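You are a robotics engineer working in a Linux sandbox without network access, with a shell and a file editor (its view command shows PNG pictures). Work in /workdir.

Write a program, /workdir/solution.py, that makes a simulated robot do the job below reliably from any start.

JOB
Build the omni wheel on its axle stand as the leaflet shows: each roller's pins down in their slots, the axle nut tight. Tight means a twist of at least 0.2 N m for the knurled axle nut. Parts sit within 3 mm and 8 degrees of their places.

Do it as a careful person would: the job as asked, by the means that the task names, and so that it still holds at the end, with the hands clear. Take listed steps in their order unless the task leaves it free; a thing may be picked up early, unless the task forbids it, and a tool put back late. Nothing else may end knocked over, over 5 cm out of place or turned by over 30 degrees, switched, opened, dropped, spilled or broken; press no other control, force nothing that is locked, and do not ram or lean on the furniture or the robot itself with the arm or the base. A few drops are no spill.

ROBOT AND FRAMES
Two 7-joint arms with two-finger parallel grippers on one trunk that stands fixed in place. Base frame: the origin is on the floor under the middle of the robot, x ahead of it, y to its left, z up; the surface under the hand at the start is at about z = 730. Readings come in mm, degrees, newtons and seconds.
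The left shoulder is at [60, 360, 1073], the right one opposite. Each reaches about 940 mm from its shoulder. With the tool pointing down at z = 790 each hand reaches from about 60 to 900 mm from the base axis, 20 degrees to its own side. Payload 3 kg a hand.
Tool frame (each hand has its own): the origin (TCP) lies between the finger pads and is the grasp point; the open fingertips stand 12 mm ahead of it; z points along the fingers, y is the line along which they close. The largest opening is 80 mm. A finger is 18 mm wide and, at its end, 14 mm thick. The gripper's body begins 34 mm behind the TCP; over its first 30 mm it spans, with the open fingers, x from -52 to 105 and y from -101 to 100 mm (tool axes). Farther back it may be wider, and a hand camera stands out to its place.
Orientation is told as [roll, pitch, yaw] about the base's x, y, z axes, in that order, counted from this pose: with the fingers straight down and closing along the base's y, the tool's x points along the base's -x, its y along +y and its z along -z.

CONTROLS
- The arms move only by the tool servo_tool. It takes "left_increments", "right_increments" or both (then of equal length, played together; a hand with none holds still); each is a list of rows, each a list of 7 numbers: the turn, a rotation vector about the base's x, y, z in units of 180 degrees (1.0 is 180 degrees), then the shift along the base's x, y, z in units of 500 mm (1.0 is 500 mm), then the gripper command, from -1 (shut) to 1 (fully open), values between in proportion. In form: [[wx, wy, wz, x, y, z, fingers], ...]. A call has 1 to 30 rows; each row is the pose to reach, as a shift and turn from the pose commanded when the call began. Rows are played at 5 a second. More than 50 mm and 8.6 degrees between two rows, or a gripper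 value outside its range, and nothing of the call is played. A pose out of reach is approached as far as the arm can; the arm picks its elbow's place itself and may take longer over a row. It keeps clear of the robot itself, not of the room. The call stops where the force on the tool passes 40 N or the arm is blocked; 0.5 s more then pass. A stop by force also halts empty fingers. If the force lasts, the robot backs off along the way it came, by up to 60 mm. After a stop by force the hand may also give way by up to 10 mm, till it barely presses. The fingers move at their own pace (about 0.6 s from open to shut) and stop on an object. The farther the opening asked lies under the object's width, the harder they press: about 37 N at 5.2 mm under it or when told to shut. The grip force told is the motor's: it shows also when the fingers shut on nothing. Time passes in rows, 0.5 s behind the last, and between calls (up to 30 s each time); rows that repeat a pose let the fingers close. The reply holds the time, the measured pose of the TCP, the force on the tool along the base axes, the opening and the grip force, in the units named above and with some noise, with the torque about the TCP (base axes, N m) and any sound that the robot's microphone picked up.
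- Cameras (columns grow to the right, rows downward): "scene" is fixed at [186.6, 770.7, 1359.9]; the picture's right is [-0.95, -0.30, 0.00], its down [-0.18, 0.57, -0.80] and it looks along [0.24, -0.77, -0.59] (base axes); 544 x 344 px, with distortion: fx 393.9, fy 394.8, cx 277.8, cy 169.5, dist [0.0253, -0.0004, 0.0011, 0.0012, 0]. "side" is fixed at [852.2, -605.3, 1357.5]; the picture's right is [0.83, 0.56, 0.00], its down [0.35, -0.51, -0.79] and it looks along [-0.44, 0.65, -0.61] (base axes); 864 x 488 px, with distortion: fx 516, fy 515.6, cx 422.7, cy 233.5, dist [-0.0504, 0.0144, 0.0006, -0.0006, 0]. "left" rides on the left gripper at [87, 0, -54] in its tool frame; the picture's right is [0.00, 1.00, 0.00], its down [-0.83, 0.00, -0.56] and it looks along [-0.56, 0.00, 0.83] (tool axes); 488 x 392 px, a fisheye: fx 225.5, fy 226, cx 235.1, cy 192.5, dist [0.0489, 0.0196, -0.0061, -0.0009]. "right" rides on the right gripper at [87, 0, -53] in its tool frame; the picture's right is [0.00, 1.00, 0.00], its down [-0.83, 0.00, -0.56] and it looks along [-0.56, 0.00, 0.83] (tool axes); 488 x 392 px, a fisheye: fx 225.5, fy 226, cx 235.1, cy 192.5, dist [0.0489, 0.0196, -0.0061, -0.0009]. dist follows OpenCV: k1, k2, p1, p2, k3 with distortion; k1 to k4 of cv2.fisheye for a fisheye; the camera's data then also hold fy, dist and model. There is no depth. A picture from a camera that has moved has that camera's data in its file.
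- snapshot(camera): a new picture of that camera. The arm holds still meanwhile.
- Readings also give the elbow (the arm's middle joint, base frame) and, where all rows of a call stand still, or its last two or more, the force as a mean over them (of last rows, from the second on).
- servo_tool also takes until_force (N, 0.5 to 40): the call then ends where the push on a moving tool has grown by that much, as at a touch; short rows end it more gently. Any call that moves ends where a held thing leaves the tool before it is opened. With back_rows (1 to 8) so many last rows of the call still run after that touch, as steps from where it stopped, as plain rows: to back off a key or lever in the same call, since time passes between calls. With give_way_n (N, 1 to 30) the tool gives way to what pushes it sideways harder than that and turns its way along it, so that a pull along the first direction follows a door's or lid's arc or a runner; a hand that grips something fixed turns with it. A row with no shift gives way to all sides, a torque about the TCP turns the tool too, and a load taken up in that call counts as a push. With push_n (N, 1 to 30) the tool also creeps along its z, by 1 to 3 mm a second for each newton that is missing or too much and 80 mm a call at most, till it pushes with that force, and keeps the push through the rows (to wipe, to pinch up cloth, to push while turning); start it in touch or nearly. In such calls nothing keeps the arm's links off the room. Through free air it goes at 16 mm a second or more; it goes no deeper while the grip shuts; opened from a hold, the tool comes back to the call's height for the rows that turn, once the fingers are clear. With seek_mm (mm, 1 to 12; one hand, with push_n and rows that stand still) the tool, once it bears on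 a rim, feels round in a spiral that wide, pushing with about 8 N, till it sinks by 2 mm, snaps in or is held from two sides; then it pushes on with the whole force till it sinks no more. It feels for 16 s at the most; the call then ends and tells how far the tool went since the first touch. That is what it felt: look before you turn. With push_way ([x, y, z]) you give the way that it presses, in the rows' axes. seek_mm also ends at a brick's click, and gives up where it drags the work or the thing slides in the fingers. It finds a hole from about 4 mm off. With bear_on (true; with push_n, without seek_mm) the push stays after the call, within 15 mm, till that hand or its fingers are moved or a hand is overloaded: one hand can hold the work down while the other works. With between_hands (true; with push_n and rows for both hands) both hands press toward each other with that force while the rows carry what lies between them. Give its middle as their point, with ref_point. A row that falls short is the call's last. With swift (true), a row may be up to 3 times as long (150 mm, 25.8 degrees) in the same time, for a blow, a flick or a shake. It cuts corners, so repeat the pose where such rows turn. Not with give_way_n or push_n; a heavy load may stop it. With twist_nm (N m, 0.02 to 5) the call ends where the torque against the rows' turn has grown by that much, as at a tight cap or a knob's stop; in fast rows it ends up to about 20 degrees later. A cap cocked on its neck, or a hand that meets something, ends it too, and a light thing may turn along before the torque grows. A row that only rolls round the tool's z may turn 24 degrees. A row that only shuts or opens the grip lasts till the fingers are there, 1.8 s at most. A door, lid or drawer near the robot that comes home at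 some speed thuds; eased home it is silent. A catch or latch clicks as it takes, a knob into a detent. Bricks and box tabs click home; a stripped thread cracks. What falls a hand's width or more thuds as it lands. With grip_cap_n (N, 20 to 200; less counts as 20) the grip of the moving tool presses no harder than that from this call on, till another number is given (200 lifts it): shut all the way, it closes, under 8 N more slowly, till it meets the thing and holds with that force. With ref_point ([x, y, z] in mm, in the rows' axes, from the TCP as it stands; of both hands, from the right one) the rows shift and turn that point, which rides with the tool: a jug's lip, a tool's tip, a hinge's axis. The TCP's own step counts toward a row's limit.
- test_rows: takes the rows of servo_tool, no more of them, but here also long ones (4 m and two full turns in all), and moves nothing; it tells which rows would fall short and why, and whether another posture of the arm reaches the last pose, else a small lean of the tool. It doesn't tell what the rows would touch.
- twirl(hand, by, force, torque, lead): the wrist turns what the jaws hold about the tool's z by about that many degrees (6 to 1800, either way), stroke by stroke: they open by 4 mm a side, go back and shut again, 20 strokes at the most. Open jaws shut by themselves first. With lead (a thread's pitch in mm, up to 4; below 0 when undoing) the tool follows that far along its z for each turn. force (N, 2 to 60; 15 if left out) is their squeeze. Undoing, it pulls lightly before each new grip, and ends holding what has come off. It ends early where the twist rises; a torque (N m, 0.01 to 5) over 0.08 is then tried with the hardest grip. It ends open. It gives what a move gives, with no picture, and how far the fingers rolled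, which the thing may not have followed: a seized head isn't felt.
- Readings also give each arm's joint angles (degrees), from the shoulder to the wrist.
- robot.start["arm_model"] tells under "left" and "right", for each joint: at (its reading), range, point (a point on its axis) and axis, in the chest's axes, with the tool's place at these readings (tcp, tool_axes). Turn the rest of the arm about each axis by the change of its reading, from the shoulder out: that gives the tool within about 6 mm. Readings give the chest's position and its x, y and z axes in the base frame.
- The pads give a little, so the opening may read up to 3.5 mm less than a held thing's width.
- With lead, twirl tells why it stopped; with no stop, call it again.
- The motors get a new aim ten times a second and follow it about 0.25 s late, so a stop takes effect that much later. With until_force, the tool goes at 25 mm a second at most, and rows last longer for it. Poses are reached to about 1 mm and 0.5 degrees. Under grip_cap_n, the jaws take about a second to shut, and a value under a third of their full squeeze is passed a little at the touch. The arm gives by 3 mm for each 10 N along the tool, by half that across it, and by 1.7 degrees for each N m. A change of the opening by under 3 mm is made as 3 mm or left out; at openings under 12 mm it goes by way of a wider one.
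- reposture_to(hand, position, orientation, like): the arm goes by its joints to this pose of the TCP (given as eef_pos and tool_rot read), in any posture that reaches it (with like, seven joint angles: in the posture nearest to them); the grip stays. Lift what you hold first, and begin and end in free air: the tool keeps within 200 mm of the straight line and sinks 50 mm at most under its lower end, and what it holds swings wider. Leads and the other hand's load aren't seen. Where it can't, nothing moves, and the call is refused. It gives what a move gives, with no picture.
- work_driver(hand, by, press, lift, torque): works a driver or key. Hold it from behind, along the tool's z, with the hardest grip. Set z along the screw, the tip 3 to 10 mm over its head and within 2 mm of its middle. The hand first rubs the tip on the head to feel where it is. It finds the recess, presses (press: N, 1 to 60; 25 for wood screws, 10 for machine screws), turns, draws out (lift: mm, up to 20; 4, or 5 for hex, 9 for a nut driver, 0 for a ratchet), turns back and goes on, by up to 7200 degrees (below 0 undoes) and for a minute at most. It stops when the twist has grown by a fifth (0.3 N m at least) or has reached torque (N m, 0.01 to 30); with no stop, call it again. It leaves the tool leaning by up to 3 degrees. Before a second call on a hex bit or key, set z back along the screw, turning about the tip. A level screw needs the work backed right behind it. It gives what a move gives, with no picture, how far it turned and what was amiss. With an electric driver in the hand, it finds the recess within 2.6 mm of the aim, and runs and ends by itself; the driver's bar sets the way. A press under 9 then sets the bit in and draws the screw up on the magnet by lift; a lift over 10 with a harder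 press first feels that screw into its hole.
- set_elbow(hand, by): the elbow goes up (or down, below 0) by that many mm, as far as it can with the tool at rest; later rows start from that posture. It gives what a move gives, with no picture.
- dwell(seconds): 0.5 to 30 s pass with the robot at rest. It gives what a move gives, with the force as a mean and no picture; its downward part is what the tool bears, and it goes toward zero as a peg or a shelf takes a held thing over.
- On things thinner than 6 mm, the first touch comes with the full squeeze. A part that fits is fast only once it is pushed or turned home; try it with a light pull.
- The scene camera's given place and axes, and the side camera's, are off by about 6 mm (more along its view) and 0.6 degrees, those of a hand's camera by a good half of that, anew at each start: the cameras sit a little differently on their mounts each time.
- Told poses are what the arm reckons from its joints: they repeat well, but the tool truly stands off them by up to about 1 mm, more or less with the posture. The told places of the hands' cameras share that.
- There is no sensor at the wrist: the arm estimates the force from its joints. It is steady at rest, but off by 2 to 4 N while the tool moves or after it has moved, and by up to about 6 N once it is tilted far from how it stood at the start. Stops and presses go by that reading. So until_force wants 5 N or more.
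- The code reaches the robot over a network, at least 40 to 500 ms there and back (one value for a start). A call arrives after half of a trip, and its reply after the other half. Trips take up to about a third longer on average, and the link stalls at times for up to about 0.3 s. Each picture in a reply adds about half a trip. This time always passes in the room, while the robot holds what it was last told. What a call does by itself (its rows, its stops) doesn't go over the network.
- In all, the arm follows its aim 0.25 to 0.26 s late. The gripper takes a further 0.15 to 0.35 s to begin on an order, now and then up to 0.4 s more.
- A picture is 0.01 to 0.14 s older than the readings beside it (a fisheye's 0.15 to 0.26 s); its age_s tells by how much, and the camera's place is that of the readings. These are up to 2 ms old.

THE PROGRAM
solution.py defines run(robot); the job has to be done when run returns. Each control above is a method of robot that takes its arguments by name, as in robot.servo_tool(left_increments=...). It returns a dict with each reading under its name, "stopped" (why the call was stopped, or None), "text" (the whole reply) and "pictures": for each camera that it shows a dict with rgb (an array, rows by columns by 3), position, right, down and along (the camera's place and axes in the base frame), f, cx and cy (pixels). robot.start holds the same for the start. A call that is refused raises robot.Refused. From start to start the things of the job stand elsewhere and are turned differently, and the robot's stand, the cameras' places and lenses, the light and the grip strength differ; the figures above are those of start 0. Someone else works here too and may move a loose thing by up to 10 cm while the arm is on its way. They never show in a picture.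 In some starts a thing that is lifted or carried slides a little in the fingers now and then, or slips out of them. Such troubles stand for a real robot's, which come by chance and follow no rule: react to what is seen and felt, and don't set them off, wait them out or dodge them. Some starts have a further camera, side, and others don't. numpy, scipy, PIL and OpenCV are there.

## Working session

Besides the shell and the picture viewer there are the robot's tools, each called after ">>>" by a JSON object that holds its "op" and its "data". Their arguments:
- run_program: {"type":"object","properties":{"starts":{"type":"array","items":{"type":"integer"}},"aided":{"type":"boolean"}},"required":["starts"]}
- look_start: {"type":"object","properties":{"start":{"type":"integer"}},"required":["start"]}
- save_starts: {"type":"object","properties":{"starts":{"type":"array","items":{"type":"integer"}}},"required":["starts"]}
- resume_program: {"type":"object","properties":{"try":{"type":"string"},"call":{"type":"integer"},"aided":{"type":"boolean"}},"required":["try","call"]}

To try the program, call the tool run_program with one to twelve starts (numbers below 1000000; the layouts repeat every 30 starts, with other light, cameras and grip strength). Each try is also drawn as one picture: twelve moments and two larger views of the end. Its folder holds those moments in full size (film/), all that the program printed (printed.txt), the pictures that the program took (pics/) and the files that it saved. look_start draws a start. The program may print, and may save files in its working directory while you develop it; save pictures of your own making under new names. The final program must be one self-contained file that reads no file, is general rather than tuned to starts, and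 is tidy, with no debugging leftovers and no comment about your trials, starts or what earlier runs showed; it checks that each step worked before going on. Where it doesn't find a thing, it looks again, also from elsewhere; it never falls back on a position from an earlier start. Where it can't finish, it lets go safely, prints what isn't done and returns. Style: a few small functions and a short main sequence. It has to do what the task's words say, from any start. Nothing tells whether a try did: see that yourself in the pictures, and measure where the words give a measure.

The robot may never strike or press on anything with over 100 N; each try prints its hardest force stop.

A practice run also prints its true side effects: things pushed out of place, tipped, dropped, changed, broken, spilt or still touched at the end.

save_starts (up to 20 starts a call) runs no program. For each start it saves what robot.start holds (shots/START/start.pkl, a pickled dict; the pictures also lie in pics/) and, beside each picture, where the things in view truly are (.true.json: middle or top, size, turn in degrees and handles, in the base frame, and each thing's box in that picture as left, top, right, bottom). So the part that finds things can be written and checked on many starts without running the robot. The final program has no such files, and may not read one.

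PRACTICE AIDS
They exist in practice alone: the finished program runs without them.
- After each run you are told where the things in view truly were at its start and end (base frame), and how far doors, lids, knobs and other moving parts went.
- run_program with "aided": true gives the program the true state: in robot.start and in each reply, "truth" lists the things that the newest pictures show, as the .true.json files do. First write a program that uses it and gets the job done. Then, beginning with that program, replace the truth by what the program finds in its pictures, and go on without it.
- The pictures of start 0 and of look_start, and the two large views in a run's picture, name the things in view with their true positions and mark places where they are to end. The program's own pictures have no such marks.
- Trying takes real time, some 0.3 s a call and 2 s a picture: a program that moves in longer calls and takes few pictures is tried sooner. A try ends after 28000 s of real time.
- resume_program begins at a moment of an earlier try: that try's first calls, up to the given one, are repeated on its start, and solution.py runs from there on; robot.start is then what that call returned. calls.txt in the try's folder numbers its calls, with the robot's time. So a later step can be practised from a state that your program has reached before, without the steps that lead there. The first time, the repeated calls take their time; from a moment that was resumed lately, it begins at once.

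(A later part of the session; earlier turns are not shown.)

```bash
cd /workdir; cat src/c_view.py src/d_search.py
```

```text
# ---------------------------------------------------------------- measuring in pictures

# How far a fit may shift and turn a thing.
FLAT, NEARBY, LOOSE = (6, 6, 1, 0.5, 0.5, 6), (3, 3, 3, 3, 3, 3), (6, 6, 6, 25, 25, 25)


class View:
    """A picture of a hand's camera, with the hand's pose, opening and load at that moment."""

    def __init__(self, picture, hand, gap, mount, load=()):
        self.picture, self.hand, self.gap, self.mount, self.load = picture, hand, gap, mount, load
        self.rgb = cv2.GaussianBlur(picture["rgb"].astype(np.float32), (0, 0), 0.6)
        self.told = np.eye(4)
        self.told[:3] = np.array([picture[k] for k in ("right", "down", "along", "position")]).T

    def camera(self):
        return self.told @ self.mount

    def project(self, points, camera=None):
        """Pixels of points in the base frame, by the fisheye model."""
        q = carry(inv(self.camera() if camera is None else camera), points)
        p, r = self.picture, np.hypot(q[..., 0], q[..., 1]) + 1e-9
        a = np.arctan2(r, q[..., 2])
        scale = a * np.polyval([*p["dist"][::-1], 1], np.minimum(a * a, 2)) / r
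        return np.stack([p["f"] * q[..., 0] * scale + p["cx"], p["fy"] * q[..., 1] * scale + p["cy"]], -1)

    def shows(self, points):
        """Which points lie in the picture and aren't hidden by the hand."""
        camera, pixels = self.camera(), self.project(points)
        shown = ((pixels > 4) & (pixels < np.array(self.rgb.shape[1::-1]) - 5)).all(-1)
        shown &= unit(points - camera[:3, 3]) @ camera[:3, 2] > 0.52
        eye = carry(inv(self.hand), camera[:3, 3])
        rays = carry(inv(self.hand), points) - eye
        for x in (-9.5, -3, 3, 9.5):
            share = (x - eye[0]) / np.maximum(rays[..., 0], 1e-6)
            y, z = abs(eye[1] + share * rays[..., 1]) - self.gap / 2, eye[2] + share * rays[..., 2]
            finger = (z > -TIP - 1) & (y > -1) & (y < 15 + np.maximum(0, z - 3))
            shown &= ~((share < 1) & (finger | (z > 24)))
        return shown

    def sample(self, pixels):
        return cv2.remap(self.rgb, pixels.astype(np.float32), None, cv2.INTER_CUBIC)

    def match(self, shape, T, reach, screens=()):
        """For each visible edge point: the point, its normal, the picture's edge near it, and its strength."""
        eye = self.camera()[:3, 3]
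        points, ways = shape.edges(carry(inv(T), eye))
        shown = self.shows(carry(T, points))
        for other, place in [*screens, *(held for held in self.load if held[0] is not shape)]:
            shown &= ~other.hides(carry(inv(place) @ T, points), carry(inv(place), eye))
        points, ways = points[shown], ways[shown]
        pixels = self.project(carry(T, points))
        along = unit(self.project(carry(T, points + 0.1 * ways)) - pixels)
        normals = along[:, ::-1] * (1, -1)
        if not len(points):
            return points, normals, pixels, np.zeros(0)
        steps = np.arange(-reach - 1, reach + 1.1, 0.5)
        line = pixels[:, None] + normals[:, None] * steps[:, None]
        left, middle, right = (self.sample(line + side * along[:, None]) for side in (-1, 0, 1))
        mean = (left + middle + right) / 3
        slope = norm(mean[:, 2:] - mean[:, :-2], axis=2)
        before, at, after = slope[:, :-2], slope[:, 1:-1], slope[:, 2:]
        strength = ((at > before) & (at >= after)) * np.maximum(0, at - norm(right - left, axis=2)[:, 2:-2] / 2)
        places = steps[2:-2] + 0.25 * (before - after) / np.minimum(before - 2 * at + after, -1e-6)
        best = np.arange(len(points)), (strength * np.exp(-1.5 * (steps[2:-2] / reach) ** 2)).argmax(1)
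        return points, normals, pixels + np.clip(places[best], -reach, reach)[:, None] * normals, strength[best]


def agreement(views, shape, T, screens=()):
    """The share of the model's visible edges that the pictures show in their place."""
    hits = []
    for view in views:
        points, _, found, strength = view.match(shape, T, 2.5, screens)
        hits += list((norm(view.project(carry(T, points)) - found, axis=1) < 0.9) * np.clip(strength / 3 - 0.5, 0, 1))
    return float(np.sum(hits) / max(len(hits), 25))


def fit(views, shape, start, spread, reaches=(7, 5, 3, 2, 2), screens=(), calibrate=False):
    """The pose near start at which the shape's edges lie on the pictures' edges.

    spread tells how far the pose may be off (three shifts, three turns). With calibrate, the
    camera's seat on the hand is corrected along with it.
    """
    T, mount = start, views[0].mount
    n = 12 if calibrate else 6
    prior = 1 / np.r_[spread, 4, 4, 4, 0.5, 0.5, 0.5][:n] ** 2

    def misfit(step):
        step = np.r_[step, np.zeros(12 - n)]
        place, seat = nudged(T, step[:3], step[3:6]), nudged(mount, step[6:9], step[9:])
        return np.concatenate([((view.project(carry(place, points), view.told @ seat) - found) * normals).sum(1)
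                               for view, (points, normals, found, _) in zip(views, matches)])

    for reach in reaches:
        matches = [view.match(shape, T, reach, screens) for view in views]
        trust = np.clip((np.concatenate([m[3] for m in matches]) - 2) / 12, 0, 1) * (2 / reach) ** 2
        step, error = np.zeros(n), misfit(np.zeros(n))
        J = np.array([misfit(1e-3 * way) - error for way in np.eye(n)]).T / 1e-3
        drift = np.r_[between(start, T), between(np.eye(4), mount)][:n]
        for width in np.geomspace(reach, reach / 3, 6):
            weight = trust / (1 + ((error + J @ step) / width) ** 2) ** 2
            step = -np.linalg.solve(J.T @ (J * weight[:, None]) + np.diag(prior), J.T @ (weight * error) + prior * drift)
        T = nudged(T, step[:3], step[3:6])
        if calibrate:
            mount[:] = nudged(mount, step[6:9], step[9:])
    return T @ pose(pitch=heading(T[2, 2::-2])) if shape.lying else T


def refit(view, shape, start, spread, screens=()):
    """The pose of a thing that may have shifted a little, and how well the picture bears it out."""
    fits = [fit([view], shape, start, spread, reaches, screens) for reaches in ((3, 2, 2), (12, 8, 5, 3, 2, 2))]
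    scores = [agreement([view], shape, T, screens) for T in fits]
    best = int(scores[1] > scores[0] + 0.05)
    return fits[best], scores[best]


# ---------------------------------------------------------------- finding things

def grid(middle, half, cell):
    x, y = np.meshgrid(*(np.arange(m - h, m + h, cell) for m, h in zip(middle, half)), indexing="ij")
    return np.stack([x, y, np.full(x.shape, middle[2])], -1)


def flattened(views, points):
    """The pictures laid onto a level grid: their tints, and their edge directions as doubled angles."""
    tints, edges, total = 0, 0, 1e-3
    for view in views:
        flat = np.log(np.maximum(view.sample(view.project(points)), 0) + 8)
        doubled = ((cv2.Sobel(flat, -1, 0, 1) + 1j * cv2.Sobel(flat, -1, 1, 0)) ** 2).sum(-1)
        weight = view.shows(points) * unit(view.camera()[:3, 3] - points)[..., 2] ** 4
        tints = tints + weight[..., None] * (flat[..., [0, 2]] - flat[..., [1]])
        edges = edges + weight * doubled / (abs(doubled) + 0.3)
        total = total + weight
    return tints / total[..., None], edges / total


def template(outlines, yaw, cell):
    """Turned outlines on a grid: the area within them, and their normals as doubled angles."""
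    half = int(norm(np.vstack(outlines), axis=1).max() / cell) + 3
    rings = [ring @ pose(yaw=yaw)[:2, :2].T / cell + half for ring in outlines]
    area, rim = np.zeros((2 * half + 1,) * 2), np.zeros((2 * half + 1,) * 2, complex)
    cv2.fillPoly(area, [np.int32(16 * ring[:, ::-1]) for ring in rings], 1, shift=4)
    for ring in rings:
        sides = np.roll(ring, 1, 0) - ring
        doubled = -(sides @ (1, 1j)) ** 2 / norm(sides, axis=1)
        n = int(2 * norm(sides, axis=1).max()) + 1
        spots = ring + sides * (np.arange(n)[:, None, None] + 0.5) / n
        np.add.at(rim, tuple(spots.round().astype(int).T), doubled[:, None] / n)
    return area / area.sum(), ndimage.gaussian_filter(rim / abs(rim).sum(), 0.6)


def sightings(views, part, near, half, cell, yaws=None):
    """The level poses round near at which the part's outline and colour show, the likeliest first."""
    points = grid(raised(near, part.level - part.rest)[:3, 3], half, cell)
    yaws = np.arange(0, part.period, 5) if yaws is None else yaws
    tints, edges = flattened(views, points)
    off_colour = np.clip(norm(cv2.blur(tints, (3, 3)) - part.tint, axis=-1) - 0.1 - 0.3 * norm(part.tint), 0, 1)
    scores = []
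    for yaw in yaws:
        area, rim = template(part.outlines, yaw, cell)
        pairs = (edges.real, rim.real), (edges.imag, rim.imag), (off_colour, -area)
        scores.append(sum(cv2.filter2D(layer, -1, kernel, borderType=cv2.BORDER_REPLICATE) for layer, kernel in pairs))
    score, turn = np.max(scores, 0), np.argmax(scores, 0)
    peaks = map(tuple, np.argwhere((score == ndimage.maximum_filter(score, int(30 / cell))) & (score > 0.1)))
    peaks = sorted(peaks, key=lambda peak: -score[peak])
    return [raised(pose(points[peak], yaws[turn[peak]]), part.rest - part.level) for peak in peaks]


def best_fit(views, part, guess, screens=()):
    """The part's pose near guess, however it lies, and how well the pictures bear it out."""
    seen = (sightings(views, part, guess, (45, 45), 1.5) + [guess])[0]
    ray = sum(unit(view.camera()[:3, 3] - seen[:3, 3]) for view in views)
    ways = {STAND: [(yaw, 0) for yaw in range(0, 90, 15)],
            NUT: [(0, 0), (0, 180), *((yaw, pitch) for yaw in range(0, 360, 45) for pitch in (40, 90, 140))]}
    starts = [nudged(seen, -depth * ray / ray[2]) @ pose((0, 0, 0), *way)
              for way in ways.get(part, [(0, 0)]) for depth in (0, 9)]
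    fits = [fit(views, part, start, LOOSE, (9, 7, 5, 3, 2, 2), screens) for start in (guess, *starts)]
    return max(((T, agreement(views, part, T, screens)) for T in fits), key=lambda pair: pair[1])
```

```bash
cd /workdir; cat src/e_arm.py src/f_bench.py
```

```text
# ---------------------------------------------------------------- the arms

class Arm:
    """One arm: aim is its commanded pose, at its measured one, and load lies at grip in the hand."""

    def __init__(self, robot, name):
        self.robot, self.name, self.side = robot, name, 1 if name == "left" else -1
        self.mount, self.load, self.grip = np.eye(4), None, None
        self.read(robot.start)
        self.aim, self.opening = self.at, OPEN

    def read(self, reply):
        roll, pitch, yaw = reply[self.name + "_tool_rot"]
        self.at = pose(reply[self.name + "_eef_pos"], yaw, pitch, roll)
        self.gap, self.joints = reply[self.name + "_finger_gap"], reply[self.name + "_joint angles"]
        self.push = reply[self.name + "_ft_force"][2]
        if self.load:
            self.load.T = self.at @ self.grip

    def outward(self, T):
        """From the shoulder to where the hand meets the arm."""
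        return backed(T, 210)[:3, 3] - (60, 360 * self.side, 1073)

    def stretch(self, T):
        """The distance from the shoulder to the wrist, which sits beside the hand's axis."""
        x, y, z = self.outward(T) @ T[:3, :3]
        return np.hypot(np.hypot(x, y) - 88, z)

    def ease(self, T):
        """How far a pose lies within the arm's range."""
        return min((self.stretch(T) - NEAR) / 2, FAR - self.stretch(T))

    def within(self, T):
        """T, shifted level into the arm's range if need be."""
        return nudged(T, unit(self.outward(T) * (1, 1, 0)) * (np.clip(self.stretch(T), NEAR, FAR) - self.stretch(T)))

    def mid_yaw(self, T):
        return heading(self.outward(T)) - 45 * self.side

    def angles(self, T):
        """Yaw, pitch and roll, the yaw counted as the wrist can turn."""
        roll, pitch, yaw = Rotation.from_matrix(T[:3, :3]).as_euler("xyz", degrees=True)
        return np.array([self.mid_yaw(T) + wrap(yaw - self.mid_yaw(T)), pitch, roll])

    def wound(self, T):
        """How far the wrist is turned from its middle."""
        return self.angles(T)[0] - self.mid_yaw(T)

    def play(self, poses, **options):
        """Plays poses through the servo; tells why it was stopped."""
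        for k in range(0, len(poses), 22):
            steps = [between(self.aim, T) for T in poses[k:k + 22]]
            rows = [np.r_[step[3:] / 180, step[:3] / 500, self.opening / 40 - 1].tolist() for step in steps]
            reply = self.robot.servo_tool(**{self.name + "_increments": rows}, **options)
            self.read(reply)
            short = "out of reach" in reply["text"]
            self.aim = self.at if reply["stopped"] or short else poses[k:k + 22][-1]
            if self.load and self.gap < 8:
                self.load.T, self.load = pose((*self.at[:2, 3], BOARD + self.load.part.rest)), None
                raise Mishap("it slipped out of the fingers")
            if short:
                raise Mishap("the hand can't get there")
            if reply["stopped"]:
                return reply["stopped"]

    def move(self, *goals, speed=180.0):
        """Goes straight from goal to goal at speed (mm/s)."""
        marks, poses = [np.r_[T[:3, 3], self.angles(T)] for T in (self.aim, *goals)], []
        for a, b in zip(marks, marks[1:]):
            n = int(max(norm((b - a)[:3]) * 5 / speed, abs(b - a)[3:].sum() / 8)) + 1
            poses += [self.within(pose(v[:3], *v[3:])) for v in np.linspace(a, b, n + 1)[1:]]
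            poses.append(poses[-1])
        stopped = self.play(poses)
        if stopped:
            raise Mishap(stopped)

    def travel(self, T):
        """Goes up, across over everything on the board, and down to T."""
        start, end = (raised(P, max(0, CLEAR - P[2, 3])) for P in (self.aim, T))
        self.move(start, end, T, speed=100 if self.load else 180)
        for _ in range(3):
            if abs(self.joints[2]) > 30:
                self.read(self.robot.set_elbow(hand=self.name, by=200))
                dbg('   elbow', np.round(self.joints).astype(int), between(self.aim, self.at).round(1))

    def settle(self, T):
        """Goes to a pose nearby and works off what is left of the error."""
        self.move(T, speed=60)
        for _ in range(4):
            error = between(self.at, T)
            if norm(error[:3]) < 0.4 and norm(error[3:]) < 0.6:
                break
            self.move(nudged(self.aim, 0.7 * error[:3], 0.7 * error[3:]))
        if norm(between(self.at, T)) > 3:
            raise Mishap("the hand can't get there")
        self.aim = T

    def lower(self, T):
        """Feels its way down to T in short steps; tells how far short of it the hand was held up."""
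        start, way, push = self.aim, between(self.aim, T), self.push
        for share in np.linspace(0, 1, int(norm(way[:3]) / 3.6) + 2)[1:]:
            self.move(nudged(start, share * way[:3], share * way[3:]), speed=20)
            dbg('   step', round(self.at[2, 3] - self.aim[2, 3], 1), round(self.push - push, 1), round(self.aim[2, 3] - T[2, 3], 1))
            if self.at[2, 3] - self.aim[2, 3] > 1.8 and self.push - push > 6:
                break
        return self.at[2, 3] - T[2, 3]

    def screw(self, by, step, **options):
        """Turns clockwise, step degrees a row, and follows the thread; tells whether it was stopped."""
        angles = np.linspace(0, by, int(by / step) + 2)[1:]
        return bool(self.play([self.aim @ pose((0, 0, -LEAD * a / 360), -a) for a in angles], **options))

    def fingers(self, opening):
        self.opening = opening
        if opening:
            self.load = None
        self.move(self.aim)

    def tangled(self):
        return abs(self.joints[2]) > 60

    def park(self):
        """Goes aside, and there brings the elbow back up if it has wandered."""
        self.travel(pose((420, 620 * self.side, 1060)))
        if self.tangled():
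            dbg('untangle', self.joints)
            self.read(self.robot.reposture_to(hand=self.name, position=self.aim[:3, 3].tolist(),
                                              orientation=[0, 0, 0], like=[-36, -20, 0, 140, 0, 60, -36]))
            self.aim = self.at

    def look(self):
        picture = self.robot.snapshot(camera=self.name)["pictures"][self.name]
        return View(picture, self.at, self.gap, self.mount, [(self.load.part, self.load.T)] if self.load else [])


# ---------------------------------------------------------------- what lies where

SWEEPS = [(0, 540, 1010), (1, 540, 1010), (0, 420, 940), (1, 420, 940)]     # arm, x and z of a row of looks


def hand_points(H, opening=OPEN):
    """Points on the undersides of the fingers, the hand's body and its camera."""
    rows = [((-9, 0, 9), opening / 2 + np.array([0, 5, 10, 14]), -TIP), ((-9, 9), [opening / 2 + 22], 10),
            (range(-32, 33, 8), range(5, 102, 8), 34), (range(-105, 53, 12), (0, 15, 30), 38.5)]
    return carry(H, np.array([(x, side * y, z) for xs, ys, z in rows for x in xs for y in ys for side in (-1, 1)]))


class Thing:
    """A part and where it was last seen; it is sure while that is known closely."""

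    def __init__(self, part, T, sure=False):
        self.part, self.T, self.sure = part, T, sure


class Bench:
    """The arms, the loose things, and the wheel as far as it is built."""

    def __init__(self, robot):
        self.arms = [Arm(robot, "left"), Arm(robot, "right")]
        self.arm, self.board, self.stand = self.arms[1], None, None
        self.things, self.built = [], [(STAND, pose())]

    def use(self, arm):
        """One arm works at a time; the other waits aside."""
        if arm is not self.arm and not self.arm.load:
            self.arm.park()
            self.arm = arm
        return self.arm

    def use_at(self, T):
        return self.use(max(self.arms, key=lambda arm: min(arm.ease(pose(T[:3, 3])), 40) + (arm is self.arm)))

    def wheel(self):
        return [(part, self.stand.T @ seat) for part, seat in self.built]

    def top(self):
        """The uppermost plate, or the bare stand, and its seat."""
        return [step for step in self.built if step[0] is not ROLLER][-1]

    def others(self, thing):
        """Everything but thing, as parts and poses."""
        loose = [(other.part, other.T) for other in self.things if other not in (thing, self.stand, self.arm.load)]
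        return loose + (self.wheel() if self.stand not in (None, thing) else [])

    def room(self, points, thing=None, board=True):
        """How far the points stay from everything but thing; a gap above a thing counts tenfold."""
        gaps = [10 * (points[:, 2].min() - TABLE)]
        for part, T in [(MAT, self.board)] * board + self.others(thing):
            x, *half, rounding, top = part.bulk
            p = carry(inv(T), points)
            beside = norm(np.maximum(abs(abs(p[:, :2]) - (x, 0)) - half, 0), axis=1) - rounding
            gaps.append(np.maximum(beside, 10 * (p[:, 2] - top)).min())
        return min(gaps)

    def cost(self, arm, H, thing, opening=OPEN):
        """How awkward a hand pose is: cramped, far out, leaning or near the leaflet; infinite if barred."""
        points = hand_points(H, opening)
        room = self.room(points, thing)
        if room < 2 or arm.ease(H) < 0 or abs(arm.wound(H)) > 145 or tilt(H) > LEANS[1] + 1:
            return np.inf
        return 0.03 * points[:, 0].max() + 0.1 * tilt(H) + 0.02 * abs(arm.wound(H)) - min(room, 20) - min(arm.ease(H), 40) / 3

    def sweep(self, arm, x, z):
        arm, views = self.use(self.arms[arm]), []
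        for y in (320, 140, -40, -220):
            arm.travel(pose((x, y * arm.side, z), 0, 20))
            views.append(arm.look())
        return views

    def candidates(self, views, part, thing=None, height=0.0):
        """Where on and round the board the views show the part, leaving out what else is known."""
        yaws = heading(self.board[:, 0]) + np.arange(-1, 2) if part is RACK else None
        found = sightings(views, part, raised(self.board, part.rest + height), (230, 430), 2, yaws)
        return [T for T in found if all(apart(T, place) > 20 for other, place in self.others(thing) if other is not RACK)]

    def circle(self, T, yaws=(-30, 30, 90)):
        """Pictures of a place from several sides, from as near as there is room."""
        arm = self.use_at(T)
        middle = pose(T[:3, 3], arm.mid_yaw(pose(T[:3, 3])))
        hands = [middle @ pose(yaw=yaw * arm.side) @ pose((25, 0, 55)) for yaw in yaws]
        if arm.load or apart(T, self.stand.T) < 170:
            hands = [raised(H, max(0, CLEAR - H[2, 3])) for H in hands]
        arm.travel(hands[0])
        views = [arm.look()]
        for H in hands[1:]:
            arm.move(H)
            views.append(arm.look())
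        return views


def survey(bench):
    """Finds the board and the rough places of everything on it."""
    wanted = [CARRIER, COVER, DOUBLE, NUT, STAND, RACK, RACK]
    for sweep in SWEEPS:
        views = bench.sweep(*sweep)
        boards = sightings(views, MAT, pose((500, 50, BOARD)), (330, 540), 3, np.arange(-10, 11))
        bench.things, bench.stand = [], None
        for bench.board in boards[:1]:
            for part in dict.fromkeys(wanted):
                bench.things += [Thing(part, T) for T in bench.candidates(views, part)[:wanted.count(part)]]
        if len(bench.things) == len(wanted):
            bench.stand = bench.things[wanted.index(STAND)]
            return
    raise Failed("not all parts are to be seen")


def calibrate(bench, arm):
    """Learns how the camera sits on the hand from a flat thing seen from three sides."""
    flat = [thing for thing in bench.things if thing.part in (CARRIER, COVER, RACK)]
    for thing in sorted(flat, key=lambda thing: -min(arm.ease(thing.T), apart(thing.T, bench.stand.T) - 100)):
        bench.use(arm)
        views = bench.circle(thing.T, (-60, 20, 100))
        T = fit(views, thing.part, thing.T, FLAT, (12, 9, 7, 5, 3, 2, 2), calibrate=True)
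        dbg('calibrate', arm.name, thing.part.name, S(T), between(pose(), arm.mount).round(2), [round(agreement([view], thing.part, T), 2) for view in views])
        if all(agreement([view], thing.part, T) > 0.55 for view in views):
            return
        arm.mount[:] = pose()
    raise Failed(f"the {arm.name} camera shows no part clearly")


def guesses(bench, thing, part, seat):
    """Where to look: first where the thing was, then wherever new sweeps show something like it."""
    yield thing.T @ seat
    for sweep in SWEEPS:
        yield from bench.candidates(bench.sweep(*sweep), part, thing, seat[2, 3])[:2]


def locate(bench, thing):
    """Measures a thing from close by; the stand is measured by the uppermost plate on it."""
    part, seat = bench.top() if thing is bench.stand else (thing.part, pose())
    for guess in guesses(bench, thing, part, seat):
        views = bench.circle(guess)
        T, score = best_fit(views, part, guess)
        dbg('locate', part.name, views[0].n, S(T), round(score, 2), TR(part, T))
        if score > 0.5:
            thing.T, thing.sure = T @ inv(seat), True
            for surface in (BOARD, TABLE):
                flat = pose((*thing.T[:2, 3], surface + thing.part.rest), heading(thing.T[:, 0]))
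                if abs(between(flat, thing.T)[2]) < 2.5 and tilt(T) < (8 if part.rest else 2.5):
                    thing.T = flat
            return
    raise Failed(f"the {thing.part.name} isn't to be found")


def take_stock(bench):
    survey(bench)
    for arm in bench.arms:
        calibrate(bench, arm)
    for rack in [thing for thing in bench.things if thing.part is RACK]:
        locate(bench, rack)
        bench.things += [Thing(ROLLER, rack.T @ pose((0, bed, 11), 90), True) for bed in BEDS]
```

```bash
cd /workdir; cat src/g_work.py src/x_log.py; cat ed.py mk.sh sm.sh rs.py
```

```text
# ---------------------------------------------------------------- handling

def lean(grip):
    """The hand's pitch that sets a part upright, as far as the table lets it, and what is then missing."""
    needed = -heading(grip[2::-2, 2])
    return np.clip(needed, *LEANS), abs(needed - np.clip(needed, *LEANS))


def grips(thing):
    """Hand poses and openings for taking a thing, each with the trouble of setting it down for a better grip."""
    part, T = thing.part, thing.T
    options = [(T @ turn @ part.grip, OPEN, 0) for turn in part.turns if tilt(T) < (15 if part.rest else 45)]
    if part is ROLLER:
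        options += [(T @ turn @ pose((0, 0, 6), 90), 28, 100) for turn in part.turns]
    if part is NUT:
        floor = part.lowest(T) + 1.2
        for turn, pitch in product(part.turns, (LEANS[0], 0, 25, LEANS[1])):
            H = pose(backed(T, 2.5)[:3, 3], heading(T[:, 2])) @ turn @ pose(pitch=pitch)
            H = backed(H, max(6, (floor - hand_points(H)[:, 2].min()) / H[2, 2]))
            if abs(H[:3, 1] @ T[:3, 2]) < 0.15:
                options.append((H, OPEN, 100 + lean(inv(H) @ T)[1]))
    return options


def plan_pick(bench, thing, seat):
    """Chooses the arm and opening; gives the hand's pose, and whether the thing can go straight to its seat."""
    goal = pose((bench.stand.T @ seat)[:3, 3] + (0, 0, 50))
    options = [(arm, H, opening, trouble + 50 * (arm.ease(goal) < 3)) for H, opening, trouble in grips(thing) for arm in bench.arms]
    costs = [bench.cost(arm, H, thing, opening) + trouble + 5 * (arm is not bench.arm) for arm, H, opening, trouble in options]
    if np.isinf(min(costs, default=np.inf)):
        raise Mishap("there is no room to take it")
    arm, H, arm.opening, trouble = options[np.argmin(costs)]
    dbg('plan', thing.part.name, arm.name, S(H), trouble, round(bench.room(hand_points(H, arm.opening), thing), 1))
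    return bench.use(arm), H, trouble == 0


def pick(bench, thing, seat):
    """Takes a thing up; tells whether it can be mounted from this grip."""
    if not thing.sure:
        locate(bench, thing)
    part, thing.sure = thing.part, False
    arm, H, direct = plan_pick(bench, thing, seat)
    grip = inv(H) @ thing.T
    arm.travel(backed(H, 18))
    view, screens = arm.look(), [other for other in bench.others(thing) if apart(other[1], H) < 90]
    seen, score = refit(view, part, thing.T, (3, 3, 0.1, 0.1, 0.1, 3), screens)
    dbg(' pre', view.n, between(thing.T, seen).round(1), round(score, 2))
    if score < 0.3:
        raise Mishap("it isn't where it was")
    thing.T = slid(thing.T, seen)
    arm.settle(backed(thing.T @ inv(grip), 14))
    if arm.lower(thing.T @ inv(grip)) > 2.5:
        raise Mishap("the fingers don't go down round it")
    arm.fingers(0)
    dbg(' gap', arm.gap, between(arm.aim, arm.at).round(1))
    arm.load, arm.grip = thing, grip
    arm.move(raised(arm.aim, 12), speed=30)
    return direct


def check_load(bench):
    """Measures how the load lies in the fingers; gives the picture."""
    arm = bench.arm
    view, part = arm.look(), arm.load.part
    T, score = refit(view, part, arm.load.T, NEARBY, bench.wheel())
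    dbg(' held', view.n, between(arm.grip, inv(arm.at) @ T).round(1), round(score, 2), arm.gap)
    if score < 0.35:
        raise Mishap("it has shifted in the fingers")
    arm.grip, view.load = inv(arm.at) @ T, [(part, T)]
    return view


def set_aside(bench, seat):
    """Puts the load down, as upright as can be, on a free spot in reach of the arm that is to mount it."""
    arm, thing = bench.arm, bench.arm.load
    builder = max(bench.arms, key=lambda other: other.ease(bench.stand.T @ seat))
    spots = [bench.board @ pose((x, y, 0)) for x in range(-100, 101, 20) for y in range(-260, 261, 20)]
    spot = max(spots, key=lambda T: min(bench.room(raised(T, 0.5)[None, :3, 3], thing, False) - thing.part.bulk[2], 50, arm.ease(T),
                                        builder.ease(T), apart(T, bench.stand.T) - 90) - apart(T, arm.at) / 100)
    hands = [pose(spot[:3, 3], yaw, lean(arm.grip)[0]) for yaw in range(0, 360, 15)]
    hands = [raised(H, BOARD + 1 - min(thing.part.lowest(H @ arm.grip), hand_points(H)[:, 2].min())) for H in hands]
    H = min(hands, key=lambda H: bench.cost(arm, raised(H, 2), thing))
    dbg('aside', S(H))
    arm.travel(raised(H, 14))
    arm.lower(H)
    arm.fingers(OPEN)
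    arm.move(backed(arm.aim, 25), speed=50)


def track_wheel(bench, view):
    """Corrects the stand's place by the uppermost plate on it."""
    top, level = bench.top()
    screens = [other for other in bench.wheel() if other[0] is not top]
    T, score = refit(view, top, bench.stand.T @ level, FLAT if top is not STAND else (*FLAT[:5], 0.1), screens)
    dbg(' wheel', (between(inv(view.hand) @ bench.stand.T @ level, inv(view.hand) @ T)).round(1), round(score, 2))
    if score < 0.4:
        bench.stand.sure = False
        raise Mishap("the stand isn't where it was")
    bench.stand.T = slid(bench.stand.T, T @ inv(level))


def line_up(bench, seat):
    """Measures the load and the wheel in one picture; gives the hand's pose that seats the load."""
    track_wheel(bench, check_load(bench))
    return bench.stand.T @ seat @ inv(bench.arm.grip)


def insert(bench, seat):
    """Lowers the load into its seat; where it is held up, tries again a little to the side."""
    arm, thing = bench.arm, bench.arm.load
    part = thing.part
    height = 14 if part is ROLLER else 90 - part.lowest(seat)
    hands = [bench.stand.T @ seat @ turn @ inv(arm.grip) for turn in part.turns]
    best = np.argmin([bench.cost(arm, raised(H, 30), thing) - apart(H @ pose((-87, 0, 0)), bench.stand.T) / 10 for H in hands])
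    H, seat = hands[best], seat @ part.turns[best]
    arm.travel(backed(H, CLEAR - H[2, 3]))
    H = line_up(bench, seat)
    for x, y, yaw in ((0, 0, 0), (0, 0.8, 4), (0, -0.8, -4), (1.5, 0, 8), (-1.5, 0, -8)):
        arm.move(backed(H, height), speed=60)
        H = line_up(bench, seat @ pose(yaw=yaw * (part is CARRIER))) @ pose((x, y, 0))
        arm.settle(backed(H, height))
        short = THREAD if part is NUT else 0 if part is ROLLER else max(0, 54 - (inv(bench.stand.T) @ H)[2, 3])
        left = arm.lower(backed(H, short - 0.5))
        dbg(' lower', round(left, 1), F())
        if left < 3:
            return
    raise Mishap("it doesn't go into its seat")


def regrip_nut(bench, wound):
    """Lets go, turns the wrist to wound and takes the nut anew; tells how high over its seat it stands."""
    arm = bench.arm
    arm.fingers(OPEN)
    arm.move(arm.aim @ pose((0, 0, 4), wound - arm.wound(arm.aim)))
    view = arm.look()
    track_wheel(bench, view)
    seat, heights = bench.stand.T @ STEPS[-1][1], np.arange(-2, 14, 0.25)
    scores = ndimage.uniform_filter([agreement([view], NUT, backed(seat, h), bench.wheel()) for h in heights], 5)
    height = heights[scores.argmax()]
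    dbg(' nut', view.n, height, round(scores.max(), 2), TR(NUT, seat), TR(STAND, seat))
    if scores.max() < 0.5:
        raise Mishap("it isn't on the thread")
    H = backed(seat, height) @ NUT.grip
    arm.settle(H @ pose(yaw=heading((inv(H) @ arm.aim)[:, 0])))
    arm.fingers(0)
    return height


def tighten(bench):
    """Runs the nut down in long strokes, then turns it till it is tight."""
    arm, stopped = bench.arm, False
    for _ in range(18):
        if regrip_nut(bench, 135) < 1.2 and stopped:
            break
        stopped = arm.screw(270, 8, twist_nm=0.15)
        dbg(' stroke', stopped, round(135 - arm.wound(arm.at)), arm.gap, F())
    else:
        raise Failed("the nut doesn't run down")
    for tw, step in ((0.15, 2), (0.2, 2), (0.25, 2), (0.3, 2), (0.3, 8), (0.4, 20)):
        stopped = arm.screw(39, step, twist_nm=tw)
        dbg(' final', tw, step, stopped, round(135 - arm.wound(arm.at)), arm.gap, F())
        regrip_nut(bench, 135)


def release(bench, seat):
    """Lets go, and checks that the part stays in its seat."""
    arm, part = bench.arm, bench.arm.load.part if bench.arm.load else NUT
    arm.fingers(OPEN - 1)
    arm.move(backed(arm.aim, 22), arm.aim @ pose((0, 0, 25), -np.copysign(30, arm.wound(arm.aim))), speed=60)
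    view, goal = arm.look(), bench.stand.T @ seat
    T, score = refit(view, part, goal, NEARBY, bench.wheel())
    dbg(' seated', view.n, between(goal, T).round(1), round(score, 2), TR(part, T), np.round(arm.joints).astype(int))
    if score < (0.35 if part is ROLLER else 0.55) or norm(between(goal, T)[:3]) > 3:
        raise Mishap("it doesn't sit in its seat")


def mount(bench, thing, seat):
    """One go at a step of the leaflet; tells whether the thing is now in its seat."""
    if bench.arm.load:
        set_aside(bench, seat)
    if not bench.stand.sure:
        locate(bench, bench.stand)
    if not pick(bench, thing, seat):
        return False
    insert(bench, seat)
    if thing.part is NUT:
        tighten(bench)
    release(bench, seat)
    bench.things.remove(thing)
    bench.built.append((thing.part, seat))
    return True


def persist(name, action, bench, *arguments):
    """Repeats an action till it has worked."""
    for _ in range(8):
        try:
            if bench.arm.tangled():
                bench.arm.park()
            if action(bench, *arguments) is not False:
                return
        except Mishap as why:
            print(f"{name}: {why}")
    raise Failed(f"{name} keeps failing")


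def run(robot):
    bench = Bench(robot)
    try:
        persist("looking round", take_stock, bench)
        for part, seat in STEPS:
            pieces = [thing for thing in bench.things if thing.part is part]
            thing = min(pieces, key=lambda piece: apart(piece.T, bench.stand.T))
            persist(f"mounting the {part.name}", mount, bench, thing, seat)
        print("The wheel is built and its nut is tight.")
    except Failed as why:
        print(f"Stopped: {why}. Not mounted:", ", ".join(part.name for part, _ in STEPS[len(bench.built) - 1:]))
    bench.arm.park()



import pickle,sys,traceback
LOG=[];LAST={}
def S(T):
    e=Rotation.from_matrix(T[:3,:3]).as_euler('xyz',degrees=True)
    return f"[{T[0,3]:.1f} {T[1,3]:.1f} {T[2,3]:.1f} | r{e[0]:.1f} p{e[1]:.1f} y{e[2]:.1f}]"
def dbg(*a):
    LAST.setdefault('log',[]).append(f"{LAST.get('n',0)} "+' '.join(str(x) for x in a))
_print=print
def print(*a): dbg('!!',*a);_print(*a)
def F():
    r,n=LAST['reply'],LAST['name'];return f"F{r[n+'_ft_force']} Tz {r[n+'_torque'][2]} gf {r[n+'_grasp_force']} t {r['time_s']}"
def TR(part,T):
    c=[t for t in LAST.get('truth') or [] if t['name'].endswith(part.name) and 'centre' in t]
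    if not c: return ''
    t=min(c,key=lambda t:norm(np.array(t['centre'])-T[:3,3]));return f"true {t['centre']} y{t['yaw']} t{t['tilt']}"
_read=Arm.read
def _r(self,reply):
    LAST.update(reply=reply,name=self.name,n=LAST.get('n',-2)+1);_read(self,reply)
    x=' '.join(l for l in reply['text'].split('\n') if not l.startswith(('left_','right_','time_s','chest')) and 'joints allow' not in l).strip()
    if x and not x.endswith('can: row 1'): dbg('  TEXT',x[:200],S(self.at),self.gap)
    if abs(self.joints[2])>55 and not getattr(self,'warned',0): dbg('  JOINTS',self.name,S(self.at),np.round(self.joints).astype(int))
    self.warned=abs(self.joints[2])>55
Arm.read=_r
def _look(self):
    r=self.robot.snapshot(camera=self.name); LAST.update(truth=r.get('truth'),n=LAST['n']+1)
    load=[(self.load.part,self.load.T)] if self.load else []
    LOG.append(dict(tag=sys._getframe(1).f_code.co_name,pic=r['pictures'][self.name],hand=self.at,gap=self.gap,mount=self.mount,truth=LAST['truth'],load=[(p.name,T) for p,T in load],
        wheel=[(p.name,T) for p,T in LAST['bench'].wheel()] if LAST['bench'].stand else [],things=[(t.part.name,t.T) for t in LAST['bench'].things],call=LAST['n']))
    v=View(r["pictures"][self.name], self.at, self.gap, self.mount,load);v.n=len(LOG)-1
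    return v
Arm.look=_look
_init=Bench.__init__
def _i(self,robot): _init(self,robot);LAST['bench']=self
Bench.__init__=_i
_run=run
def run(robot):
    try: _run(robot)
    except Exception: print(traceback.format_exc()[-700:])
    finally:
        pickle.dump(LOG,open('views.pkl','wb'));open('log.txt','w').write('\n'.join(LAST.get('log',[]))+'\n')
def ed(f,*pairs):
    import glob
    p=glob.glob(f'/workdir/src/{f}_*.py')[0];s=open(p).read()
    for a,b in zip(pairs[::2],pairs[1::2]):
        if isinstance(a,tuple):
            i=s.index(a[0]);j=s.index(a[1],i) if a[1] else len(s);s=s[:i]+b+s[j:]
        else:
            assert s.count(a)==1,(s.count(a),a);s=s.replace(a,b)
    open(p,'w').write(s)
cat src/[a-w]_*.py src/x_log.py $1 > solution.py
# summary of a batch: sh sm.sh 022
for d in runs/$1_*; do echo "== $d: $(grep -c ' seated' $d/log.txt) seated"; grep -E "${2:-!!|TEXT|untangle|aside}" $d/log.txt | sed 's/approached as far as the arm can//' | cut -c1-${4:-170} | head -${3:-8}; done
# python3 rs.py RUN CALL [exp.py]: builds a solution.py that goes on from that call of that run
import sys,pickle,os,numpy as np
run,call=sys.argv[1],int(sys.argv[2])
D=pickle.load(open(f'runs/{run}/views.pkl','rb'))
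d=([x for x in D if x['call']>call]+D[-1:])[0]
ml=D[0]['mount'];mr=[x['mount'] for x in D if x['mount'] is not ml][0]
L=lambda ps:[(n,T.round(5).tolist()) for n,T in ps]
st=dict(m=[ml.tolist(),mr.tolist()],arm=int(d['mount'] is not ml),things=L(d['things']),wheel=L(d['wheel']))
os.system('sh mk.sh')
open('solution.py','a').write(f'''
ST={st!r}
def restore(b):
    P={{p.name:p for p in (STAND,CARRIER,DOUBLE,COVER,NUT,ROLLER,RACK)}}
    for a,m in zip(b.arms,ST['m']): a.mount[:]=m
    b.arm=min(b.arms,key=lambda a:abs(a.at[1,3]))
    b.things=[Thing(P[n],np.array(T),n in('roller','axle stand')) for n,T in ST['things']]
    b.stand=[t for t in b.things if t.part is STAND][0]
    n=len(ST['wheel'])-1;b.built+=STEPS[:n];del STEPS[:n]
    r=[t.T for t in b.things if t.part is RACK];b.board=pose((r[0][:3,3]+r[1][:3,3])/2,wrap(heading(r[0][:,0]),180))@pose((24,203,0))
take_stock=restore
''' + (open(sys.argv[3]).read() if len(sys.argv)>3 else ''))
```

View /workdir/start0/pics/000_side.png

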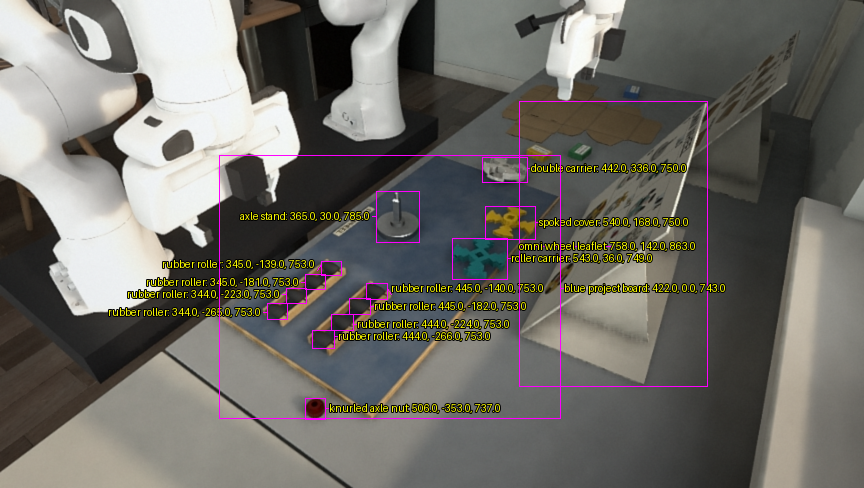

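```bash
cd /workdir; ls runs | tail -30; for d in runs/024_*; do echo == $d; grep -E ' nut |stroke|final|!!| wheel' $d/log.txt | tail -60 | cut -c1-190 | tail -45; done | head -150
```

```text
015_start7
016_start7
017_start7
018_start7
019_start30
019_start32
019_start35
019_start38
019_start39
019_start41
019_start42
019_start44
019_start45
019_start48
019_start49
019_start54
020_start6
020_start7
021_start7
022_start0
022_start5
022_start6
022_start7
023_start7
024_start0
024_start11
024_start15
024_start18
024_start5
024_start6
== runs/024_start0
138  wheel [-0.3  0.1 -0.2 -0.  -0.3  1.1] 0.7
140  wheel [ 0.2  0.   0.  -0.1 -0.1  0. ] 0.76
161  wheel [-0.7 -0.7 -0.1 -0.2 -0.1 -1.2] 0.67
163  wheel [-0.1  0.2  0.1 -0.   0.   0.1] 0.83
191  wheel [-0.1  0.5 -0.2 -0.1  0.  -0.2] 0.74
193  wheel [ 0.   0.1 -0.2  0.  -0.   0.1] 0.77
224 !! mounting the double carrier: the fingers don't go down round it
245 !! mounting the double carrier: it slipped out of the fingers
271  wheel [-0.6  0.1  0.1  0.   0.1 -0.2] 0.65
273  wheel [-0.1 -0.2 -0.  -0.   0.  -0.1] 0.63
310  wheel [-1.   0.4  0.3  0.1  0.  -0.1] 0.76
312  wheel [0.2 0.1 0.1 0.2 0.  0.2] 0.78
341  wheel [-0.8 -0.8  0.6  0.   0.   0.7] 0.79
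343  wheel [-0.  -0.   0.5 -0.   0.  -0.1] 0.8
372  wheel [-0.5  1.   0.1  0.1  0.   0.2] 0.77
374  wheel [ 0.3  0.  -0.   0.1  0.   0. ] 0.78
403  wheel [-0.6 -0.   0.2  0.1  0.2  0.1] 0.76
405  wheel [ 0.7 -0.  -0.   0.1  0.2  0. ] 0.81
439  wheel [-0.5  0.1  0.2 -0.1  0.2 -0.3] 0.76
441  wheel [ 0.2 -0.3  0.4 -0.1  0.1 -0. ] 0.74
468 locate axle nut 80 [505.5 -353.7 737.0 | r-179.7 p-0.1 y-170.1] 0.78 true [506.0, -353.0, 737.0] y58.0 t180
468 plan axle nut right [496.6 -354.7 750.0 | r0.0 p-30.0 y6.6] 199.9237164777922 8.8
478 !! mounting the axle nut: it slipped out of the fingers
484 locate axle nut 84 [531.8 -351.8 737.0 | r179.6 p0.1 y100.1] 0.81 true [532.0, -351.0, 737.0] y91.0 t180
484 plan axle nut right [523.0 -353.4 750.0 | r-0.0 p-30.0 y10.2] 200.44517122501327 8.3
493 !! mounting the axle nut: the fingers don't go down round it
499 locate axle nut 88 [531.4 -351.7 737.1 | r179.8 p0.4 y100.1] 0.75 true [532.0, -351.0, 737.0] y91.0 t180
499 plan axle nut right [522.9 -354.4 750.1 | r-0.0 p-30.0 y17.4] 200.11973347205182 9.0
511 !! mounting the axle nut: stopped in row 1 (right hand): the force on the tool passed its limit at 40 N (the readings are from after the stop); the commanded pose is now the measured one
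517 locate axle nut 92 [537.8 -349.0 737.2 | r-179.7 p0.3 y180.0] 0.77 true [538.0, -349.0, 737.0] y113.0 t180
517 plan axle nut right [530.3 -353.9 750.3 | r0.0 p-30.0 y33.0] 200.11300713578748 11.0
531 !! mounting the axle nut: it slipped out of the fingers
537 locate axle nut 96 [556.8 -336.2 737.2 | r-179.8 p-0.6 y-85.1] 0.78 true [557.0, -336.0, 737.0] y162.0 t180
537 plan axle nut right [553.9 -344.7 750.2 | r0.0 p-30.0 y70.8] 199.51398335195597 10.3
551 !! mounting the axle nut: it slipped out of the fingers
557 locate axle nut 100 [561.1 -334.3 736.9 | r-179.2 p0.3 y-175.0] 0.78 true [561.0, -334.0, 737.0] y164.0 t180
557 plan axle nut right [557.9 -342.7 749.8 | r0.0 p-30.0 y69.1] 199.4288533503109 6.6
570 !! mounting the axle nut: it slipped out of the fingers
576 locate axle nut 104 [562.3 -334.2 737.0 | r179.6 p0.7 y55.1] 0.79 true [562.0, -334.0, 737.0] y164.0 t180
576 plan axle nut right [559.0 -342.5 749.9 | r0.0 p-30.0 y68.4] 199.24923604143336 7.6
590 !! mounting the axle nut: it slipped out of the fingers
596 locate axle nut 108 [565.2 -333.5 737.0 | r179.2 p-0.1 y5.2] 0.74 
596 plan axle nut right [562.3 -342.0 749.9 | r0.0 p-30.0 y70.6] 199.3111342355578 7.8
606 !! mounting the axle nut: it slipped out of the fingers
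606 !! Stopped: mounting the axle nut keeps failing. Not mounted: axle nut
== runs/024_start11
127  wheel [ 0.3  0.1 -0.4  0.  -0.2  0.3] 0.73
129  wheel [-0.2 -0.2  0.1  0.  -0.1 -0.1] 0.79
177  wheel [ 0.5  0.3 -0.2  0.  -0.   0.5] 0.68
179  wheel [ 0.   0.2 -0.1  0.  -0.1 -0.1] 0.79
205  wheel [ 0.2 -0.3 -0.4 -0.1 -0.1  0.1] 0.75
207  wheel [ 0.   0.  -0.4 -0.  -0.3  0. ] 0.84
233  wheel [-0.3 -0.5 -0.3  0.2 -0.1 -0. ] 0.69
235  wheel [ 0.2 -0.3 -0.4  0.2  0.1 -0. ] 0.84
265  wheel [ 0.3 -0.7 -0.3 -0.2  0.1  0.8] 0.6
267  wheel [ 0.2  0.  -0.5 -0.2 -0.1  0. ] 0.66
303  wheel [ 0.3  0.2  0.3  0.  -0.   0.1] 0.76
305  wheel [-0.6  0.2  0.2 -0.1 -0.1 -0. ] 0.8
333  wheel [-0.5 -0.4  0.2  0.   0.1 -0.3] 0.77
335  wheel [ 0.3  0.2  0.  -0.1 -0.1 -0.2] 0.83
364  wheel [ 0.5 -1.  -0.1 -0.  -0.  -0.3] 0.78
366  wheel [-0.  -0.1 -0.1  0.   0.1 -0.1] 0.85
391  wheel [ 0.3 -0.   0.4  0.2 -0.2  0.2] 0.8
393  wheel [-0.  -0.4  0.2  0.1 -0.  -0.1] 0.83
422  wheel [ 0.6 -0.3  0.1 -0.  -0.1 -0.1] 0.82
424  wheel [-0.4 -0.3  0.1  0.1 -0.   0. ] 0.8
449 locate axle nut 80 [299.3 241.2 742.9 | r-173.4 p89.7 y5.8] 0.73 true [299.0, 241.0, 743.0] y89.0 t90
449 plan axle nut right [292.3 241.3 750.7 | r-0.0 p-30.0 y-0.8] 110.25400465589003 7.7
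450 !! mounting the axle nut: the hand can't get there
457 locate axle nut 83 [299.5 241.4 742.8 | r-123.6 p89.9 y55.3] 0.76 true [299.0, 241.0, 743.0] y89.0 t90
457 plan axle nut right [292.4 241.5 750.7 | r-0.0 p-30.0 y-1.1] 110.03087264233395 7.6
458 !! mounting the axle nut: the hand can't get there
465 locate axle nut 86 [299.4 241.4 742.9 | r-176.4 p89.9 y2.6] 0.82 true [299.0, 241.0, 743.0] y89.0 t90
465 plan axle nut right [292.4 241.5 750.8 | r0.0 p-30.0 y-1.0] 110.09909068530875 7.7
466 !! mounting the axle nut: the hand can't get there
473 locate axle nut 89 [299.3 241.3 743.2 | r-165.0 p89.9 y13.6] 0.8 true [299.0, 241.0, 743.0] y89.0 t90
473 plan axle nut right [292.3 241.5 751.0 | r0.0 p-30.0 y-1.4] 110.09866087213626 7.6
474 !! mounting the axle nut: the hand can't get there
482 locate axle nut 92 [299.4 241.1 743.6 | r-177.3 p89.5 y2.0] 0.72 true [299.0, 241.0, 743.0] y89.0 t90
482 plan axle nut right [292.4 241.2 751.4 | r0.0 p-30.0 y-0.7] 110.53854597646053 7.6
483 !! mounting the axle nut: the hand can't get there
490 locate axle nut 95 [299.4 241.4 743.1 | r-178.0 p89.9 y1.2] 0.76 true [299.0, 241.0, 743.0] y89.0 t90
490 plan axle nut right [292.3 241.5 750.9 | r0.0 p-30.0 y-0.8] 110.1403355511524 7.7
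491 !! mounting the axle nut: the hand can't get there
498 locate axle nut 98 [299.2 241.5 742.8 | r-12.2 p89.9 y166.2] 0.79 true [299.0, 241.0, 743.0] y89.0 t90
498 plan axle nut right [292.2 241.7 750.7 | r0.0 p-30.0 y-1.6] 109.89451898297975 7.5
499 !! mounting the axle nut: the hand can't get there
506 locate axle nut 101 [299.5 241.3 743.0 | r-2.1 p89.9 y176.3] 0.79 true [299.0, 241.0, 743.0] y89.0 t90
506 plan axle nut right [292.5 241.5 750.9 | r0.0 p-30.0 y-1.6] 109.88717863981383 7.3
507 !! mounting the axle nut: the hand can't get there
507 !! Stopped: mounting the axle nut keeps failing. Not mounted: axle nut
== runs/024_start15
85  wheel [-0.2 -0.7  0.8 -0.1  0.2 -0. ] 0.71
87  wheel [-0.1  0.2  0.7 -0.2 -0.3 -0. ] 0.67
123  wheel [-0.1 -0.4 -0.2  0.1 -0.   0.1] 0.59
125  wheel [ 0.5 -0.5  0.1  0.2  0.1  0. ] 0.62
135 !! mounting the roller: it doesn't sit in its seat
141 !! mounting the roller: there is no room to take it
147 !! mounting the roller: there is no room to take it
153 !! mounting the roller: there is no room to take it
159 !! mounting the roller: there is no room to take it
165 !! mounting the roller: there is no room to take it
171 !! mounting the roller: there is no room to take it
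177 !! mounting the roller: there is no room to take it
177 !! Stopped: mounting the roller keeps failing. Not mounted: roller, roller, roller, roller, double carrier, roller, roller, roller, roller, cover, axle nut
== runs/024_start18
65  wheel [ 0.1 -1.1 -1.1  0.1 -0.4  0. ] 0.64
67  wheel [-0.4 -0.4  0.1 -0.3 -0.5 -0. ] 0.63
103  wheel [-0.3  0.  -0.1  0.1 -0.3 -0.5] 0.66
105  wheel [-0.6 -0.6 -0.7  0.2 -0.2  0. ] 0.7
126  wheel [ 0.9 -0.4  0.1  0.1 -0.2  0.5] 0.63
128  wheel [-0.3 -0.1  0.3 -0.2 -0.3 -0.2] 0.71
157  wheel [ 0.  -1.1 -0.1 -0.1 -0.  -0. ] 0.67
159  wheel [-0.1  0.5  0.  -0.1  0.  -0.2] 0.78
181  wheel [-0.9  0.6 -0.1  0.   0.1 -0.7] 0.72
183  wheel [-0.4  0.2 -0.2  0.  -0.  -0. ] 0.76
192 !! mounting the roller: it doesn't sit in its seat
198 !! mounting the roller: there is no room to take it
204 !! mounting the roller: there is no room to take it
210 !! mounting the roller: there is no room to take it
216 !! mounting the roller: there is no room to take it
222 !! mounting the roller: there is no room to take it
228 !! mounting the roller: there is no room to take it
234 !! mounting the roller: there is no room to take it
234 !! Stopped: mounting the roller keeps failing. Not mounted: roller, double carrier, roller, roller, roller, roller, cover, axle nut
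== runs/024_start5
599  nut 97 3.75 0.81 true [652.0, -171.0, 826.0] y79.0 t0 true [652.0, -171.0, 785.0] y-42.0 t0
606  stroke True 133 25.2 F[1.5, 0.2, 0.4] Tz 0.19 gf 24.9 t 895.8
609  wheel [ 0.2  0.3  0.6  0.1 -0.  -0.5] 0.81
609  nut 98 3.5 0.79 true [652.0, -172.0, 826.0] y-54.0 t0 true [652.0, -172.0, 785.0] y-43.0 t0
616  stroke True 25 24.6 F[-0.5, 1.6, 1.0] Tz 0.2 gf 25.2 t 910.5
619  wheel [ 0.1 -0.4  0.4  0.1 -0.   0. ] 0.79
619  nut 99 3.25 0.76 true [652.0, -172.0, 825.0] y-80.0 t0 true [652.0, -172.0, 785.0] y-43.0 t0
627  stroke False 270 24.8 F[-0.4, -1.5, 1.1] Tz 0.1 gf 24.8 t 929.2
631  wheel [ 0.1 -0.1  0.4  0.1 -0.1 -0.4] 0.79
631  nut 100 2.25 0.78 true [651.0, -172.0, 825.0] y8.0 t0 true [651.0, -172.0, 785.0] y-44.0 t0
639  stroke False 270 24.6 F[0.4, -0.2, 1.5] Tz 0.12 gf 24.7 t 955.5
643  wheel [ 0.2 -0.1  0.7  0.1  0.  -0.4] 0.78
643  nut 101 1.75 0.75 true [651.0, -171.0, 824.0] y95.0 t0 true [651.0, -171.0, 785.0] y-44.0 t0
649  stroke True 259 24.6 F[0.3, -0.6, 0.4] Tz 0.2 gf 25.2 t 980.7
653  wheel [ 0.2 -0.1  0.7  0.1 -0.  -0.3] 0.8
653  nut 102 0.75 0.72 true [651.0, -172.0, 823.0] y-165.0 t0 true [651.0, -172.0, 785.0] y-44.0 t0
660  final 0.15 2 True 26 25.2 F[0.4, 1.3, -0.9] Tz 0.22 gf 25.3 t 1002.5
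663  wheel [-0.1 -0.3  0.4  0.1 -0.1 -0. ] 0.78
663  nut 103 0.5 0.69 true [651.0, -172.0, 823.0] y169.0 t0 true [651.0, -172.0, 785.0] y-44.0 t0
666  final 0.2 2 False 39 25.2 F[-0.3, -1.8, 0.6] Tz 0.11 gf 25.0 t 1014.0
669  wheel [ 0.   0.4  0.7  0.1  0.  -0.3] 0.77
669  nut 104 0.5 0.7 true [651.0, -172.0, 822.0] y131.0 t0 true [651.0, -172.0, 785.0] y-44.0 t0
674  final 0.25 2 False 38 25.2 F[-1.1, 0.7, 0.7] Tz 0.23 gf 24.7 t 1028.2
```

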